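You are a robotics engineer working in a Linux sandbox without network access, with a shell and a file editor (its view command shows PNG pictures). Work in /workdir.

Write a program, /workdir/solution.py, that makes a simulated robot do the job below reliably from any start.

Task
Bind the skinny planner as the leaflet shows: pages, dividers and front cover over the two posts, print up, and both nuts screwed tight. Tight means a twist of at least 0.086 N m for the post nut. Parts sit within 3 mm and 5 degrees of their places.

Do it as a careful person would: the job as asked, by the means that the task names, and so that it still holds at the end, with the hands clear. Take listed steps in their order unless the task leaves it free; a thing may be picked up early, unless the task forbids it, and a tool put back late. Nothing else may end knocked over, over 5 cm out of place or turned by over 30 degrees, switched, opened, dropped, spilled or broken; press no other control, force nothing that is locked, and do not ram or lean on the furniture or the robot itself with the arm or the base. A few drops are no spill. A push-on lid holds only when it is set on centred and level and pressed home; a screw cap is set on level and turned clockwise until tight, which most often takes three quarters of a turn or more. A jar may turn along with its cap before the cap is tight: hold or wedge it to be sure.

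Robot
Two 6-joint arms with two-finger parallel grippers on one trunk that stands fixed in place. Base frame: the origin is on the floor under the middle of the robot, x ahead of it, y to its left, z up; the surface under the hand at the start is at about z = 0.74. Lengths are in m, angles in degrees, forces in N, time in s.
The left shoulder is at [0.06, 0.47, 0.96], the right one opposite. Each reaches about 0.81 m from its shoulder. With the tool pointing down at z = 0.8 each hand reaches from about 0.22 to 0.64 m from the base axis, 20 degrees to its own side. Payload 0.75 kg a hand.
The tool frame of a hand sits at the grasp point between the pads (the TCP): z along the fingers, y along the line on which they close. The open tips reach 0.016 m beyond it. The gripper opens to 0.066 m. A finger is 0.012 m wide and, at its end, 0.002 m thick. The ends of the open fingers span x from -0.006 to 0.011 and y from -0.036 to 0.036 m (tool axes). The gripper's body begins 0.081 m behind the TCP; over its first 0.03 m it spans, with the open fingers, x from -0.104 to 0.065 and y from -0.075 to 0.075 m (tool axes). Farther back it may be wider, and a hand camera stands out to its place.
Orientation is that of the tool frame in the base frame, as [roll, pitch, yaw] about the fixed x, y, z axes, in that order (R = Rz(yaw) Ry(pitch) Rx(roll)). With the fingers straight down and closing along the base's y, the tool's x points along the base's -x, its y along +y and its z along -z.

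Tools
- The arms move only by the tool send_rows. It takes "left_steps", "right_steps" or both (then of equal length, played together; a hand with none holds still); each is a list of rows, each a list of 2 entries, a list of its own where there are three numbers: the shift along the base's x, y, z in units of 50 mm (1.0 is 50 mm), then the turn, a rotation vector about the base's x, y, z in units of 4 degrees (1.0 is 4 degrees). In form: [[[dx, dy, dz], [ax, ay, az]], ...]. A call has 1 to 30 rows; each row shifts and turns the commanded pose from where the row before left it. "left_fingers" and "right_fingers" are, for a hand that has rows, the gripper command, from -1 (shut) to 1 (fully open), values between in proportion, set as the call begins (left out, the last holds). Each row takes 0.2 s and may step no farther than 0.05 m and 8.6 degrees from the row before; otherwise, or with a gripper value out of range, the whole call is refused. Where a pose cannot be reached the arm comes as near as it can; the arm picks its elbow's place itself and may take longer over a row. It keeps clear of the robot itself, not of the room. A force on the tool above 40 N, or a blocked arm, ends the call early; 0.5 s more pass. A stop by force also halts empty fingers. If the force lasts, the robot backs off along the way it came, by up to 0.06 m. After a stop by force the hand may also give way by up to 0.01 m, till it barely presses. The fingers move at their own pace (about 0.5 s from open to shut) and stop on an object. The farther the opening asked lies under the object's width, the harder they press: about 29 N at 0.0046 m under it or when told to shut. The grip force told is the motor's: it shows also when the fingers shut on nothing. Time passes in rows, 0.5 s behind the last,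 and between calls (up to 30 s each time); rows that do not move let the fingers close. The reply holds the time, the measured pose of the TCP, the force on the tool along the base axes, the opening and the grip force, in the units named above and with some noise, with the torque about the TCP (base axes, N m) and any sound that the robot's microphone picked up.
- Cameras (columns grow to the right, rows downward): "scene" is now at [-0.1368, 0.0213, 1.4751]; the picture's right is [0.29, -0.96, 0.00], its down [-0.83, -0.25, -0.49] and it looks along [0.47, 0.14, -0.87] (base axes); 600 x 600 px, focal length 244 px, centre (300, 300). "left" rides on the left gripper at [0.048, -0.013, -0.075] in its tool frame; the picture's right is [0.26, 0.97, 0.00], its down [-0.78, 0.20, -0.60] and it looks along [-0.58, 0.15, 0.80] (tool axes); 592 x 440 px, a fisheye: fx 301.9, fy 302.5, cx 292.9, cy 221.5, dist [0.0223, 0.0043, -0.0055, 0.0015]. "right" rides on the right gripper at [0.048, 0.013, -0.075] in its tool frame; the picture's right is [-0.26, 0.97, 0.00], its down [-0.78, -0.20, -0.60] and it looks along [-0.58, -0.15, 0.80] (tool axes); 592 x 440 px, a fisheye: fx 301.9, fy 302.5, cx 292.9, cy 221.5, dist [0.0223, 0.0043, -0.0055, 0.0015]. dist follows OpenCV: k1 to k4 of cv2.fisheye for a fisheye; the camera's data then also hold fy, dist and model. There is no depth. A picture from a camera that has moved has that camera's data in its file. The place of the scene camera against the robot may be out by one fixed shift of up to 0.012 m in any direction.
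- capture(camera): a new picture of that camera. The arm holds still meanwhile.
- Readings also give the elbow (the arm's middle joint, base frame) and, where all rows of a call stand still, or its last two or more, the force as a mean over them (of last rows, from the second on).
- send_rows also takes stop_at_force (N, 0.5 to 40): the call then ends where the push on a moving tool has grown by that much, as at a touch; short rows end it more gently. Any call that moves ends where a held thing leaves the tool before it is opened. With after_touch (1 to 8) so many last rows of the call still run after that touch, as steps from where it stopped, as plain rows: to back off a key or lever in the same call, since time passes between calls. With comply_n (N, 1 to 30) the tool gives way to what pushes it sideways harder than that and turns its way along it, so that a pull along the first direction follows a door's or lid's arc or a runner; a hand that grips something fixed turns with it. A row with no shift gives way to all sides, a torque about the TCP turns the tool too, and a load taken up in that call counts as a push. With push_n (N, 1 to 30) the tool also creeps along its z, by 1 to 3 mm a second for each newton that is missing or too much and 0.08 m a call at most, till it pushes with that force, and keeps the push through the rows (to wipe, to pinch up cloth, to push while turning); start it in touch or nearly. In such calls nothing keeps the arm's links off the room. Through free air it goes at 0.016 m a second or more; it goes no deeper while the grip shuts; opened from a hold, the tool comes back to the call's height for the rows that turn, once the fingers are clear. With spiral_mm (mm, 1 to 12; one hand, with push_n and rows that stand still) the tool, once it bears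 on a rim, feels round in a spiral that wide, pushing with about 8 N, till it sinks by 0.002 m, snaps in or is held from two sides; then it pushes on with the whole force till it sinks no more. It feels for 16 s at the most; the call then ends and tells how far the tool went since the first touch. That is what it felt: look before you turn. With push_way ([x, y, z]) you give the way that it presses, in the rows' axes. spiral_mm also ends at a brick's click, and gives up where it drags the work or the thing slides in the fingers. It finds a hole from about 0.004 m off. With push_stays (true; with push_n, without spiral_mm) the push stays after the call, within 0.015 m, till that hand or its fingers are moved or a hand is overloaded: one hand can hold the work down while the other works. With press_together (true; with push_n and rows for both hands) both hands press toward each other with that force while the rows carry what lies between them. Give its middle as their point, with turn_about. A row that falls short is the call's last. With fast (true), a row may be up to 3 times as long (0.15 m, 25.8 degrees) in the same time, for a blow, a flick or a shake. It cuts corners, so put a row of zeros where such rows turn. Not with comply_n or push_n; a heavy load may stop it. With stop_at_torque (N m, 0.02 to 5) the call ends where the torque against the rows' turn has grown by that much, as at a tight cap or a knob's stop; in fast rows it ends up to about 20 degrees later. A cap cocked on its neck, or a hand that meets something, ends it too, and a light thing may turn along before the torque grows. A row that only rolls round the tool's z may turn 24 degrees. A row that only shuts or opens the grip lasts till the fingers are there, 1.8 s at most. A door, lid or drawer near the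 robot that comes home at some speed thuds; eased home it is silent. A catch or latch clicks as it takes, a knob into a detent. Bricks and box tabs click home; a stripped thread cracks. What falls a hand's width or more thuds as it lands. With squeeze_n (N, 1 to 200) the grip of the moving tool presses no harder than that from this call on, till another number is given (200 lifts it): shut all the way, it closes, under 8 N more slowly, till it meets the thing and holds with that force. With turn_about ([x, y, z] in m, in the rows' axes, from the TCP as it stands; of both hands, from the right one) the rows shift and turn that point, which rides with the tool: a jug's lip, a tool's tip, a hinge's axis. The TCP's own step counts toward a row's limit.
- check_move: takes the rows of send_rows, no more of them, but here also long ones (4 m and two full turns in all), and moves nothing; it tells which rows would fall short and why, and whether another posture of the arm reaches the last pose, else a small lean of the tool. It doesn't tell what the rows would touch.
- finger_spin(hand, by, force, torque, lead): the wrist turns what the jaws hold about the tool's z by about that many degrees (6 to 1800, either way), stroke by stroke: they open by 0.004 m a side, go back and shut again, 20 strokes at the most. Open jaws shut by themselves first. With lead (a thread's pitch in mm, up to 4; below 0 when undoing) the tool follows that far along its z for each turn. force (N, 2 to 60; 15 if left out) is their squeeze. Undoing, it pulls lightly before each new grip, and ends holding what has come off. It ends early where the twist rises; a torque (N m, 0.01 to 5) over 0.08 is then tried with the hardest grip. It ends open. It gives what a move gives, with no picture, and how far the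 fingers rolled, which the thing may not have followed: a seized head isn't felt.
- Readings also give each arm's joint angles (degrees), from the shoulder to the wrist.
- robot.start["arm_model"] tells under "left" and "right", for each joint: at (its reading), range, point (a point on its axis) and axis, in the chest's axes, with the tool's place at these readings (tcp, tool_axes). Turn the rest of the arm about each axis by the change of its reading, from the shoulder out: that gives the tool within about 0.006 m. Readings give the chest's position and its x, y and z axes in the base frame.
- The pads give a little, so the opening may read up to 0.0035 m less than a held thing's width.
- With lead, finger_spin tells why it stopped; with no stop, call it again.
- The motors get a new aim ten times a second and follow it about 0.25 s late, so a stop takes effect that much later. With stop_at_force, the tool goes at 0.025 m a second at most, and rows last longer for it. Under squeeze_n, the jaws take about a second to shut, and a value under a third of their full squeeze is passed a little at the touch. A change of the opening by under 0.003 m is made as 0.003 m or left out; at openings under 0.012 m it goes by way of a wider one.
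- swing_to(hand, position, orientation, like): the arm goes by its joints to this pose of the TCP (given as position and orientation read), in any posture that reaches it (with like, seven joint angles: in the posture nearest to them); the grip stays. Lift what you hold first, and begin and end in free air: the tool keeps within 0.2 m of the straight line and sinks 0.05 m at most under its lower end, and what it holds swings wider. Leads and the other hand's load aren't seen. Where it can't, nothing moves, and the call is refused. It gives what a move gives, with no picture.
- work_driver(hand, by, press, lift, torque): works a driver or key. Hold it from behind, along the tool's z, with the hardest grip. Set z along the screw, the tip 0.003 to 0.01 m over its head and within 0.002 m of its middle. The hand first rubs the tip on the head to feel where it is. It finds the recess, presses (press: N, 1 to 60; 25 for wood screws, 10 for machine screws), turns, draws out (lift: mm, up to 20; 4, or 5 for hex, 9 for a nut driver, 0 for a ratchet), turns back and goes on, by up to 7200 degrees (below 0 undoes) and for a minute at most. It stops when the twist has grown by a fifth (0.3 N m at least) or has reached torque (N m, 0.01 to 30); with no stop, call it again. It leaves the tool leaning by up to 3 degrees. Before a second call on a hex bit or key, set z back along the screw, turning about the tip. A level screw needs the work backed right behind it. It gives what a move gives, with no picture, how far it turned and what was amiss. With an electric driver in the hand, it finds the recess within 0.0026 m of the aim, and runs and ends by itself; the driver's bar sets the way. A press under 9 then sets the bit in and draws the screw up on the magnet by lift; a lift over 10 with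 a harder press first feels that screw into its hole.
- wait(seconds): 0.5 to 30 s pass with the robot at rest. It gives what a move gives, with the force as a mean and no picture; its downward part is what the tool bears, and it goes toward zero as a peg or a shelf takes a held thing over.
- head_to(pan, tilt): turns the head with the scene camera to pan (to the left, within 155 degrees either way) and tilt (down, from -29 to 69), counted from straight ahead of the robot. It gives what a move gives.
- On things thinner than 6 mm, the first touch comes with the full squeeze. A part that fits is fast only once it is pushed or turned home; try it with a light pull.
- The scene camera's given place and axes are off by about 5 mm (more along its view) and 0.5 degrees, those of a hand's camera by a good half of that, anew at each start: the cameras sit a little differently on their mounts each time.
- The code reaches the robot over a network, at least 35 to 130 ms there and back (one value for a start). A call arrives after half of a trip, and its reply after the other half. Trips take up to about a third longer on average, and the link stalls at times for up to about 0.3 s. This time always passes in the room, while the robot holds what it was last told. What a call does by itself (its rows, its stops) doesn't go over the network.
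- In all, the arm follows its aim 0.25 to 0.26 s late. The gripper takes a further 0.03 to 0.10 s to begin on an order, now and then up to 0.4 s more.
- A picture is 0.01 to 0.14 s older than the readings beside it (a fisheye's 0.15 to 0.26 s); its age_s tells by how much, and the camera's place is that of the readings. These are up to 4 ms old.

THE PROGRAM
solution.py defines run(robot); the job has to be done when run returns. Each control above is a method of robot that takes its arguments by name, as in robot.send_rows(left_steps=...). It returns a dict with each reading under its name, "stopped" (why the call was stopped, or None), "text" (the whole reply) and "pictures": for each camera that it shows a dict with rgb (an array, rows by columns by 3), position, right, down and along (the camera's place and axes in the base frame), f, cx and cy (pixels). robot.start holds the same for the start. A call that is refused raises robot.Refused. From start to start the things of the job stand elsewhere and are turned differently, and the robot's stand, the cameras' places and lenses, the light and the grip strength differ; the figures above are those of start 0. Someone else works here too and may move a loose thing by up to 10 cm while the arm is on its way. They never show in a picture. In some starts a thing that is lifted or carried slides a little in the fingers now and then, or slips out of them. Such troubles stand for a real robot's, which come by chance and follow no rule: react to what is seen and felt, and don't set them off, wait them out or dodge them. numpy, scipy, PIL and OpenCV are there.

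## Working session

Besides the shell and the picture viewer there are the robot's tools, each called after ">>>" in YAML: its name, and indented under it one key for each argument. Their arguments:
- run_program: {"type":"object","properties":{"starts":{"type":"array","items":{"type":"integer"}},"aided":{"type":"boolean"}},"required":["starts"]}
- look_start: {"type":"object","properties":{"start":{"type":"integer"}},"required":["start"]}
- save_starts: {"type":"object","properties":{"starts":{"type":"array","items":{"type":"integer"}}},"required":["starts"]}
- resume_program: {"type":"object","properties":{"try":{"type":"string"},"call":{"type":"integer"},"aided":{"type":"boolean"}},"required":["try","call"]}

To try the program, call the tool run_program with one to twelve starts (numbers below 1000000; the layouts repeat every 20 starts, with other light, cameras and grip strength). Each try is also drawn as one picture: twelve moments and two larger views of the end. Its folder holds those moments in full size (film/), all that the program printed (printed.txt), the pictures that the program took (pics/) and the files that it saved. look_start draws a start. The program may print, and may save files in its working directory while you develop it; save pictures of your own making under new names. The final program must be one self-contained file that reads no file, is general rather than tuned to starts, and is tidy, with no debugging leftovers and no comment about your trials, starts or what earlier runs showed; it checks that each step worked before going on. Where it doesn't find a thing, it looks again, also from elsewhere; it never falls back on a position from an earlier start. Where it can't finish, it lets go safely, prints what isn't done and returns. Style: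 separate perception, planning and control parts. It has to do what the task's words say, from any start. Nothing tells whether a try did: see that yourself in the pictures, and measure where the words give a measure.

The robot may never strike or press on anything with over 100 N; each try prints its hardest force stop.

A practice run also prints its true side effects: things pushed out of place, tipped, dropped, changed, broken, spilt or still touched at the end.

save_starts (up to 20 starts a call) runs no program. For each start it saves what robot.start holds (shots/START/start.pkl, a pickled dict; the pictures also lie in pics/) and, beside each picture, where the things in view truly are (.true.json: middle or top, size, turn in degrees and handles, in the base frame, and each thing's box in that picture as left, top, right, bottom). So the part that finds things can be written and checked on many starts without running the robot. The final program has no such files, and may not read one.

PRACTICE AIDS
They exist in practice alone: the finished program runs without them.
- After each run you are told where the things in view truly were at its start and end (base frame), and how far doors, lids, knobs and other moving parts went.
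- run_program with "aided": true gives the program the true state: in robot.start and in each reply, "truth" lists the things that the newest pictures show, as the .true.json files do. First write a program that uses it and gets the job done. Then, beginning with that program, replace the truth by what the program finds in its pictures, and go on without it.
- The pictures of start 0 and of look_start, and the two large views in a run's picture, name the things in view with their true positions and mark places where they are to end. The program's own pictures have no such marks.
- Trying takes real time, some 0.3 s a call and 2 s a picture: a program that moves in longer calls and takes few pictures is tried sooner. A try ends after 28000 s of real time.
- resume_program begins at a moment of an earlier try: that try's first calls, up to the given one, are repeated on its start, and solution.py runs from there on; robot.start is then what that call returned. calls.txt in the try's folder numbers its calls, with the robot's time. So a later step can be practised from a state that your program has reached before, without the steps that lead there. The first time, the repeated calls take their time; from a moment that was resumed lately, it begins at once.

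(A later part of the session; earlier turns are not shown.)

```bash
cd /workdir && ls -la . src dev && wc -l src/*
```

```text
.:
total 1976
drwxr-xr-x  9 agent agent    4096 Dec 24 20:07 .
drwxr-xr-x 22 root  root     4096 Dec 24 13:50 ..
drwxr-xr-x  2 agent agent    4096 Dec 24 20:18 dev
-rw-r--r--  1 agent agent   20294 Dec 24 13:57 layouts.txt
-rw-r--r--  1 agent agent 1862697 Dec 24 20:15 m.png
drwxr-xr-x  4 agent agent    4096 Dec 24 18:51 old
drwxr-xr-x  2 agent agent    4096 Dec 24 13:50 pics
drwxr-xr-x 35 agent agent    4096 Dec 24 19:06 runs
drwxr-xr-x 22 agent agent    4096 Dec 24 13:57 shots
-rw-r--r--  1 agent agent   93909 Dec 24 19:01 solution.py
drwxr-xr-x  2 agent agent    4096 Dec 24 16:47 src
drwxr-xr-x  3 agent agent    4096 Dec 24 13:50 start0

dev:
total 768
drwxr-xr-x 2 agent agent   4096 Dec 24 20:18 .
drwxr-xr-x 9 agent agent   4096 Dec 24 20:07 ..
-rw-r--r-- 1 agent agent    897 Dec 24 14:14 an1.py
-rw-r--r-- 1 agent agent    762 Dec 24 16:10 an10.py
-rw-r--r-- 1 agent agent   1749 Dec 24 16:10 an11.py
-rw-r--r-- 1 agent agent    657 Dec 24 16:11 an12.py
-rw-r--r-- 1 agent agent    717 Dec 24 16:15 an13.py
-rw-r--r-- 1 agent agent   1810 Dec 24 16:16 an14.py
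-rw-r--r-- 1 agent agent   1422 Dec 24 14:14 an2.py
-rw-r--r-- 1 agent agent    610 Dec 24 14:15 an3.py
-rw-r--r-- 1 agent agent   1288 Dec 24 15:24 an4.py
-rw-r--r-- 1 agent agent    656 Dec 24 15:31 an5.py
-rw-r--r-- 1 agent agent    527 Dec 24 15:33 an6.py
-rw-r--r-- 1 agent agent    927 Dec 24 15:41 an7.py
-rw-r--r-- 1 agent agent    987 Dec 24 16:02 an8.py
-rw-r--r-- 1 agent agent   1352 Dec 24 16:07 an9.py
-rw-r--r-- 1 agent agent   1899 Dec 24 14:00 base0.py
-rw-r--r-- 1 agent agent    270 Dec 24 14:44 build.py
-rw-r--r-- 1 agent agent   2804 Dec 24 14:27 finger.py
-rw-r--r-- 1 agent agent   3080 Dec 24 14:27 geom.py
-rw-r--r-- 1 agent agent   1237 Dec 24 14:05 kin0.py
-rw-r--r-- 1 agent agent   9462 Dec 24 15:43 lab.py
-rw-r--r-- 1 agent agent    657 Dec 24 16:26 lay.py
-rw-r--r-- 1 agent agent   3301 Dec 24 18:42 load.py
-rw-r--r-- 1 agent agent   1091 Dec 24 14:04 meas.py
-rw-r--r-- 1 agent agent   1220 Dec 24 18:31 mont.py
-rw-r--r-- 1 agent agent 158804 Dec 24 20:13 nutcases.pkl
-rw-r--r-- 1 agent agent 396175 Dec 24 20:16 nutrows.pkl
-rw-r--r-- 1 agent agent   1613 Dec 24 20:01 nuts.py
-rw-r--r-- 1 agent agent    528 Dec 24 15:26 rec.py
-rw-r--r-- 1 agent agent    884 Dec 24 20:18 sheets.py
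-rw-r--r-- 1 agent agent   1857 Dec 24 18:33 t_col.py
-rw-r--r-- 1 agent agent    670 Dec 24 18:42 t_drop.py
-rw-r--r-- 1 agent agent    964 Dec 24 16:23 t_far.py
-rw-r--r-- 1 agent agent   1692 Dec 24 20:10 t_nut.py
-rw-r--r-- 1 agent agent   1950 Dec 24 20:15 t_nut2.py
-rw-r--r-- 1 agent agent   1170 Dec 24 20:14 t_nut3.py
-rw-r--r-- 1 agent agent   1589 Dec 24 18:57 t_plan.py
-rw-r--r-- 1 agent agent   1162 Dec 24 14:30 t_scene.py
-rw-r--r-- 1 agent agent    910 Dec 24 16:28 t_tray.py
-rw-r--r-- 1 agent agent   1415 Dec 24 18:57 t_wedge.py
-rw-r--r-- 1 agent agent   5872 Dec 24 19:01 trace.py
-rwxr-xr-x 1 agent agent    291 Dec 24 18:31 tv.sh
-rw-r--r-- 1 agent agent   4358 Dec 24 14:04 vis0.py
-rw-r--r-- 1 agent agent   3144 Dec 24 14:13 vis1.py
-rw-r--r-- 1 agent agent    697 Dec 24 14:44 x1.py
-rw-r--r-- 1 agent agent   1639 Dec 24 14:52 x2.py
-rw-r--r-- 1 agent agent   1884 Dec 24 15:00 x3.py
-rw-r--r-- 1 agent agent   2099 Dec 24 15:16 x4.py
-rw-r--r-- 1 agent agent   3325 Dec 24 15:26 x5.py
-rw-r--r-- 1 agent agent   2665 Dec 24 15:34 x6.py
-rw-r--r-- 1 agent agent   3111 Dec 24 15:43 x7.py
-rw-r--r-- 1 agent agent   2852 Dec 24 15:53 x8.py
-rw-r--r-- 1 agent agent   1145 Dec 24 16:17 x9.py

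src:
total 116
drwxr-xr-x 2 agent agent  4096 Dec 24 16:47 .
drwxr-xr-x 9 agent agent  4096 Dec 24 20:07 ..
-rw-r--r-- 1 agent agent  3030 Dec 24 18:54 a_head.py
-rw-r--r-- 1 agent agent  7541 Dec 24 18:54 b_edges.py
-rw-r--r-- 1 agent agent  6029 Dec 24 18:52 c_fit.py
-rw-r--r-- 1 agent agent  4931 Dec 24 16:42 d_find.py
-rw-r--r-- 1 agent agent  9192 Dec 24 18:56 e_sight.py
-rw-r--r-- 1 agent agent  8283 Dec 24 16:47 f_model.py
-rw-r--r-- 1 agent agent 12694 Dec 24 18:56 g_plan.py
-rw-r--r-- 1 agent agent  8538 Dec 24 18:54 h_arm.py
-rw-r--r-- 1 agent agent  7636 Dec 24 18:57 i_find.py
-rw-r--r-- 1 agent agent 20149 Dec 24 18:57 j_task.py
  116 src/a_head.py
  172 src/b_edges.py
  127 src/c_fit.py
   96 src/d_find.py
  183 src/e_sight.py
  172 src/f_model.py
  275 src/g_plan.py
  183 src/h_arm.py
  148 src/i_find.py
  411 src/j_task.py
 1883 total
```

```bash
cd /workdir && cat src/j_task.py
```

```text
# ======================================================================================
# Control: the job
# ======================================================================================

@dataclass
class Load:
    """A part in the hand, with the tool's pose in its frame and the place that it came from."""
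    part: Part
    grip: np.ndarray
    origin: np.ndarray


class Binder(Crew):
    """Does the job step by step. Each step checks its result and raises Setback if it's amiss."""
    ATTEMPTS = 8
    SHEET_SQUEEZE, FULL_SQUEEZE = 15, 200
    SNUG, TIGHT = 0.06, 0.09
    PLANNER_VIEWS = [shift(-25 * MM, -85 * MM), shift(-10 * MM, 70 * MM)]

    def __init__(self, robot):
        super().__init__(robot)
        self.builder = None
        self.load = None
        self.home = None
        self.is_planner_lost = False
        self.wedges = {}
        self.nuts_set, self.nuts_tight = set(), set()

    # ---- Taking and putting down

    def choose_leg(self, part, place, goal):
        arms = [arm for arm in self.arms if arm.model.landmarks]
        for leg in plan_route(self.bench, self.builder, arms, part, place, goal):
            start, end = (spot @ grip_at(part, leg.hold, full_depth(part)) for spot in (leg.start, leg.end))
            if self.use(leg.arm).accepts(lifted(start), start, lifted(start), lifted(end), end):
                return leg
        return None

    def approach(self, part, goal):
        """Brings a hand above the part, ready for the next leg of its way; gives that leg and the picture."""
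        for place in self.whereabouts(part):
            for is_measured in (False, True, True, True):
                leg = self.choose_leg(part, place, goal)
                if leg is None:
                    place = None if is_measured else self.inspect(part, place)
                else:
                    leg.arm.travel(leg.start @ grip_at(part, leg.hold, full_depth(part)))
                    picture = leg.arm.look()
                    place = self.measure(picture, part, leg.start)
                    if place is not None and is_near(place, leg.start, 10 * MM, 5 * DEG):
                        leg.start = place
                        return leg, picture
                if place is None:
                    break
        raise Setback(f"the {part.name} can't be found or reached")

    def pick(self, part, leg):
        """Takes the part. Where the ground leaves little room, the fingertips come down on it."""
        arm, place = self.arm, leg.start
        depth = free_depth(self.bench, part, place, leg.hold)
        grip, deeper = (grip_at(part, leg.hold, depth + more) for more in (0, 2 * MM))
        touches = depth < 4 * MM and self.bench.bears(place @ deeper, opening_for(part))
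        grip = deeper if touches else grip
        goal = place @ grip
        self.load = Load(part, grip, place)
        arm.grip(opening_for(part))
        arm.move(place @ shift(z=14 * MM) @ grip, pace=8 * MM)
        if part is NUT or (depth < 4 * MM and not touches):
            arm.settle(arm.angles_for(goal), lambda: is_near(arm.tool, goal, 1.3 * MM))
        else:
            arm.move(goal, pace=3 * MM, rest=1, trust=0.0)
        if not is_near(arm.tool, goal, 5 * MM):
            raise Setback(f"the fingers didn't get down round the {part.name}")
        grip[[0, 2], 3] = (inverse(place) @ arm.tool)[[0, 2], 3]
        arm.grip(0, squeeze_n=self.FULL_SQUEEZE if part is NUT else self.SHEET_SQUEEZE)
        if not arm.holds(part):
            raise Setback(f"the fingers didn't close on the {part.name}")
        arm.rise()

    def look_with_load(self):
        """Measures how the load sits in the fingers, and gives the picture with the load masked."""
        arm, load = self.arm, self.load
        picture = arm.look()
        fit = sight_held(picture, load.part, arm.tool @ inverse(load.grip)) if arm.holds(load.part) else None
        if fit is None:
            raise Setback(f"the {load.part.name} isn't in the fingers as it was taken")
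        load.grip = inverse(fit.place) @ arm.tool
        hide_part(picture, load.part, fit.place)
        return picture

    def let_go(self):
        self.arm.grip(self.arm.opening + 20 * MM)
        self.load = None
        self.arm.rise()
        self.arm.grip(FULL_OPENING)

    def lower_and_let_go(self, place, gap):
        """Lets the load go `gap` above its place, or higher where the fingertips need the room."""
        part, goal = self.load.part, place @ self.load.grip
        rise = max(gap, 0.5 * MM - self.bench.headroom(goal, part))
        self.arm.move(shift(z=rise) @ goal, pace=3 * MM, rest=2, trust=0.0)
        self.bench.places[part].insert(0, place)
        self.let_go()

    def put_down(self, place):
        self.arm.move(shift(z=14 * MM) @ place @ self.load.grip, pace=8 * MM)
        self.lower_and_let_go(place, 1 * MM)

    def fetch(self, part, goal):
        """Gets the part into the builder's hand, by way of a relay where it's out of that arm's reach.

        Tells whether it did; it doesn't for a sheet that turns out to be on the posts already.
        """
        for _ in range(4):
            leg, picture = self.approach(part, goal)
            if part is not NUT and self.note_if_bound(picture, part, leg.start):
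                return False
            self.pick(part, leg)
            if leg.is_last:
                return True
            self.arm.travel(leg.end @ self.load.grip)
            self.look_with_load()
            self.put_down(leg.end)
        raise Setback(f"the {part.name} doesn't get nearer to the planner")

    def recover(self):
        """Frees the hand: a part that it still holds goes back, a lost one is expected under it."""
        arm, load, bench = self.arm, self.load, self.bench
        if load is not None:
            below = bench.landing(load.part, arm.tool @ inverse(load.grip))
            if arm.holds(load.part):
                spots = [bench.resting_pose(load.part, load.origin), *bench.relay_spots(load.part)]
                spots = (spot for spot in spots if spot is not None and strain(arm.model, spot @ load.grip) < np.inf)
                spot = next(spots, below)
                arm.travel(spot @ load.grip)
                return self.put_down(spot)
            self.lost_at[load.part] = below
        if arm is not None and (load is not None or arm.opening < FULL_OPENING - 3 * MM):
            self.let_go()

    # ---- The planner

    def sight_planner(self, picture):
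        """Measures the planner anew, and tells whether the picture shows it about where it was."""
        bench, known = self.bench, self.bench.planner
        fit = sight_level_sheet(picture, bench.top, known)
        if fit is None or fit.support < SURE:
            moved = sight_sheet(picture, bench.top, known)
            if moved is not None and moved.support > SURE and tilt_of(moved.place) < 3 * DEG:
                fit = fit if is_near(moved.place @ ENDS[1], known, 8 * MM, 8 * DEG) else moved
        self.is_planner_lost = fit is None
        if fit is not None:
            bench.planner = levelled(self.learn_from(picture, fit, bench.stack_z))
        return fit is not None and is_near(bench.planner, known, 12 * MM, 6 * DEG)

    def find_planner_if_lost(self):
        if self.is_planner_lost:
            self.is_planner_lost = False
            self.bench.planner = self.find(self.bench.top)

    def post_frame(self, picture, posts):
        """The planner's frame at the height of the posts' ends, with these posts where the picture shows them."""
        frame = shift(z=POST_TOP_Z - self.bench.stack_z) @ self.bench.planner
        fit = sight_posts(picture, frame, posts)
        return levelled(fit.place) if fit.support > 0.5 else frame

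    def choose_slide(self, goals):
        arm = self.use(self.builder)
        for slide in plan_slides(self.bench, arm.model, goals)[:12]:
            tools = [place @ slide.grip for place in slide.way]
            if arm.accepts(lifted(tools[0]), *tools):
                return slide
        raise Setback("there's no way to slide the planner")

    def slide_planner(self, goals):
        """Takes the planner by its sides and slides it to the best of the goals; gives that goal."""
        arm, bench = self.use(self.builder), self.bench
        for _ in range(3):
            slide = self.choose_slide(goals)
            arm.travel(bench.planner @ slide.grip)
            if self.sight_planner(arm.look()):
                break
        else:
            raise Setback("the planner isn't where it was")
        arm.move(shift(z=14 * MM) @ bench.planner @ slide.grip, pace=8 * MM)
        arm.move(bench.planner @ slide.grip, pace=3 * MM, rest=1, trust=0.0)
        arm.grip(0, squeeze_n=self.SHEET_SQUEEZE)
        if not arm.holds(bench.top):
            raise Setback("the fingers didn't close on the planner")
        try:
            for place, pace in zip(slide.way[1:], (10 * MM, 10 * MM, 5 * MM)):
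                arm.move(at_height(place, bench.stack_z) @ slide.grip, pace=pace, rest=2, trust=0.5)
        finally:
            bench.planner = levelled(arm.tool @ inverse(slide.grip), bench.stack_z)
        self.let_go()
        if not self.sight_planner(arm.look()) or not is_near(bench.planner, slide.way[-1], 10 * MM, 6 * DEG):
            raise Setback("the planner didn't get to where it was slid")
        return slide.way[-1]

    # ---- The sheets

    def note_if_bound(self, picture, part, place):
        """Tells whether the sheet lies flat on the others with both posts in its holes, and notes it."""
        seat = at_height(self.bench.planner, self.bench.stack_z + part.thickness)
        if not is_near(place, seat, 20 * MM, 20 * DEG) or abs((place - seat)[2, 3]) > 2 * MM or tilt_of(place) > 2 * DEG:
            return False
        if sight_posts(picture, levelled(place, (POST_TOP_Z + (place - seat)[2, 3])), POSTS).support < 0.3:
            return False
        self.bench.bind(part, place)
        return True

    def thread_sheet(self):
        """Brings the held sheet's holes over the posts and lets it down onto the planner."""
        arm, load, bench = self.arm, self.load, self.bench
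        holes, blind_looks = POSTS - [0, 0, load.part.thickness], 0
        for _ in range(5):
            tool = at_height(bench.planner, POST_TOP_Z + load.part.thickness) @ load.grip
            views = [tool @ view for view in self.PLANNER_VIEWS if strain(arm.model, tool @ view) < np.inf] or [tool]
            arm.travel(views[blind_looks % len(views)])
            picture = self.look_with_load()
            if not self.sight_planner(picture):
                blind_looks += self.is_planner_lost
                continue
            frame = self.post_frame(picture, POSTS)
            above = frame @ shift(z=load.part.thickness)
            arm.set_on(above @ load.grip, carry(inverse(load.grip), holes))
            self.look_with_load()
            if carry(arm.tool @ inverse(load.grip), holes)[:, 2].max() < frame[2, 3] - 2.5 * MM:
                seat = at_height(above, bench.planner[2, 3] + load.part.thickness)
                return self.lower_and_let_go(seat, 2.5 * MM)
        raise Setback(f"the {load.part.name} didn't go onto the posts")

    def bind_sheet(self, part):
        bench = self.bench
        self.find_planner_if_lost()
        if not self.fetch(part, at_height(bench.planner, POST_TOP_Z + part.thickness)):
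            return
        self.thread_sheet()
        picture = self.arm.look()
        place = self.measure(picture, part, bench.places[part][0])
        if place is None or not self.note_if_bound(picture, part, place):
            raise Setback(f"the {part.name} doesn't lie flat on the planner")

    # ---- The nuts

    def is_wedged(self, post):
        return post in self.wedges and is_near(self.bench.planner, self.wedges[post], 15 * MM, 10 * DEG)

    def wedge_planner(self, post):
        """Slides the planner to a tray that keeps it from turning along with this post's nut."""
        bench, model = self.bench, self.builder.model
        self.home = bench.planner if self.home is None else self.home
        goal = self.choose_slide(wedges(bench, model, post, bench.trays)).way[-1]
        tray = self.sight_tray(self.builder, min(bench.trays, key=lambda tray: apart(tray, goal)))
        self.wedges = {post: self.slide_planner(wedges(bench, model, post, [tray]))}

    def set_nut(self, post):
        """Sets the held nut on a post; gives the tool's pose with the nut at the thread's start."""
        arm, load, bench = self.arm, self.load, self.bench
        for attempt in range(5):
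            goal = nut_goal(arm.model, bench.posts()[post]) @ load.grip
            arm.travel(self.view_of_post(post, goal, attempt))
            picture = self.look_with_load()
            if not self.sight_planner(picture):
                continue
            if not self.is_wedged(post):
                raise Setback("the planner has left its place by the tray")
            end = self.post_frame(picture, POSTS[[post]]) @ shift(*POSTS[post])
            goal = at_height(nut_goal(arm.model, end), end[2, 3] + NUT.thickness) @ load.grip
            arm.set_on(goal, carry(inverse(load.grip), [[0, 0, -NUT.thickness]]))
            if (arm.tool - goal)[2, 3] < -1.8 * MM:
                self.load = None
                self.nuts_set.add(post)
                return pose(goal[:3, :3], [*arm.tool[:2, 3], goal[2, 3] - 4 * MM])
        raise Setback("the nut didn't go onto its post")

    def view_of_post(self, post, tool, attempt):
        """A pose above the tool's from which the camera sees a post and most of the planner."""
        centre = self.bench.planner[:2, 3] * 0.4 + self.bench.posts()[post][:2, 3] * 0.6
        above = pose(tool[:3, :3], [*centre, TRAVEL_Z + (10 + 15 * (attempt % 2)) * MM])
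        return above @ shift(x=-25 * MM)

    def nut_on(self, post):
        """Looks at a post; gives the pose of the nut on it, or None."""
        arm, bench = self.use(self.builder), self.bench
        for attempt in range(3):
            arm.travel(self.view_of_post(post, nut_goal(arm.model, bench.posts()[post]) @ DOWN, attempt))
            picture = arm.look()
            if self.sight_planner(picture):
                goal = nut_goal(arm.model, bench.posts()[post])
                return sight_nut_on_post(picture, at_height(goal, bench.planner[2, 3] + NUT.thickness))
        raise Setback("the planner isn't where it was")

    def reach_for_nut(self, place):
        """Brings the open fingers round a nut that is on its post; gives the tool's pose."""
        arm, tool = self.arm, place @ grip_at(NUT, np.eye(4), 6 * MM)
        arm.grip(opening_for(NUT))
        arm.move(lifted(tool), shift(z=14 * MM) @ tool, pace=8 * MM)
        arm.settle(arm.angles_for(tool), lambda: is_near(arm.tool, tool, 1.3 * MM))
        return tool

    def take_hold_of_nut(self, angles, force):
        """Closes the fingers on the nut and presses it down with about that force."""
        arm = self.arm
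        aim = angles + arm.bias
        arm.send([aim] * 2 + [aim + arm.pressing(force)] * 3, **arm.fingers(0), squeeze_n=self.FULL_SQUEEZE)
        if not arm.holds(NUT):
            raise Setback("the fingers didn't close on the nut on its post")

    def turn_nut(self, by, step, torque):
        """Turns clockwise till the twist has grown by `torque`; gives the angle and whether it has."""
        arm = self.arm
        start, count = arm.angles[5], int(np.ceil(by / step))
        aims = [arm.aim - Arm.WRIST * by * min(row / count, 1) for row in range(1, count + 3)]
        if not arm.send(aims, stop_at_torque=torque) and "torque" not in str(arm.reply["stopped"]):
            raise Setback(f"the turning of the nut was cut short ({arm.reply['stopped']})")
        return start - arm.angles[5], bool(arm.reply["stopped"])

    def wind_back(self, held, angles):
        """Eases off the nut at the angles `held`, opens, and turns the wrist back to `angles`."""
        arm = self.arm
        ahead = Arm.WRIST * (arm.angles - angles)
        arm.send([held + arm.bias + Arm.WRIST * (arm.angles - held)])
        shares = np.linspace(1, 0, int(abs(ahead[5]) / (22.5 * DEG)) + 3)
        arm.send([arm.aim] + [angles + arm.bias + share * ahead for share in shares], **arm.fingers(25 * MM))
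        arm.bias += 0.3 * (angles - arm.angles) * (1 - Arm.WRIST)

    def screw_down(self, tool, turns):
        """Turns the nut stroke by stroke, slowly near the end of its turns, till it twice bears the full twist."""
        arm = self.arm
        angles = arm.angles_for(tool)
        regrip = arm.angles_for(at_height(tool, self.bench.stack_z + 4 * MM + TIP_DEPTH))
        left, press, stopped, stops = turns * 2 * np.pi, 10, False, 0
        while left > -2 * np.pi and stops < 6:
            self.take_hold_of_nut(angles, press)
            is_quick = left > 370 * DEG and not stopped
            stroke = (270 * DEG, 22.5 * DEG, self.SNUG) if is_quick else (90 * DEG, 5 * DEG, self.TIGHT)
            was_stopped, (turned, stopped) = stopped, self.turn_nut(*stroke)
            self.wind_back(angles, regrip)
            if was_stopped and stopped and turned < 35 * DEG:
                return True
            angles, press, left, stops = regrip, 6, left - turned, stops + stopped
        return False

    def fit_nut(self, post):
        bench = self.bench
        self.find_planner_if_lost()
        place = self.nut_on(post) if post in self.nuts_set else None
        if not self.is_wedged(post):
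            self.wedge_planner(post)
            place = None if place is None else self.nut_on(post)
        if place is None:
            self.fetch(NUT, nut_goal(self.builder.model, bench.posts()[post]))
            is_tight = self.screw_down(self.set_nut(post), THREAD_TURNS)
        else:
            is_tight = self.screw_down(self.reach_for_nut(place), self.gap_under(place) / THREAD_PITCH)
        self.let_go()
        place = self.nut_on(post)
        if not is_tight or place is None or self.gap_under(place) > 2.5 * MM:
            raise Setback("the nut doesn't sit tight on its post")
        self.nuts_tight.add(post)

    def gap_under(self, nut):
        return max(0, nut[2, 3] - NUT.thickness - self.bench.planner[2, 3])

    # ---- The whole job

    def meet_planner(self):
        """Finds the back cover. The arm next to it will build the planner."""
        self.bench.planner = self.calibrate(BACK_COVER)
        self.builder = self.arm

    def meet_sheet(self, part):
        """Finds a sheet that hasn't been seen yet, and what lies round it."""
        if not self.bench.places[part]:
            self.bench.places[part] = [self.calibrate(part)]
            self.survey(self.bench.places[part][0])

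    def slide_home(self):
        self.find_planner_if_lost()
        self.slide_planner([(0, self.home)])

    def persist(self, attempts, step, *arguments):
        """Tries a step till it works, and tells whether it did."""
        for _ in range(attempts):
            try:
                self.recover()
                step(*arguments)
                return True
            except (Setback, self.robot.Refused) as setback:
                print(f"Setback: {setback}.")
        return False

    def work(self):
        steps = [(self.meet_planner,)]
        steps += [(step, part) for step in (self.meet_sheet, self.bind_sheet) for part in LEAFLET_ORDER]
        steps += [(self.fit_nut, post) for post in range(len(POSTS))]
        if all(self.persist(self.ATTEMPTS, *step) for step in steps):
            self.persist(2, self.slide_home)
        self.persist(self.ATTEMPTS, self.park)

    def undone(self):
        sheets = [f"the {part.name} not bound" for part in LEAFLET_ORDER if part not in self.bench.bound]
        return sheets + [f"nut {post + 1} not tight" for post in range(len(POSTS)) if post not in self.nuts_tight]


def run(robot):
    binder = Binder(robot)
    binder.work()
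    undone = binder.undone()
    print("Not done: " + ", ".join(undone) + "." if undone else "The planner is bound and both nuts are tight.")
```

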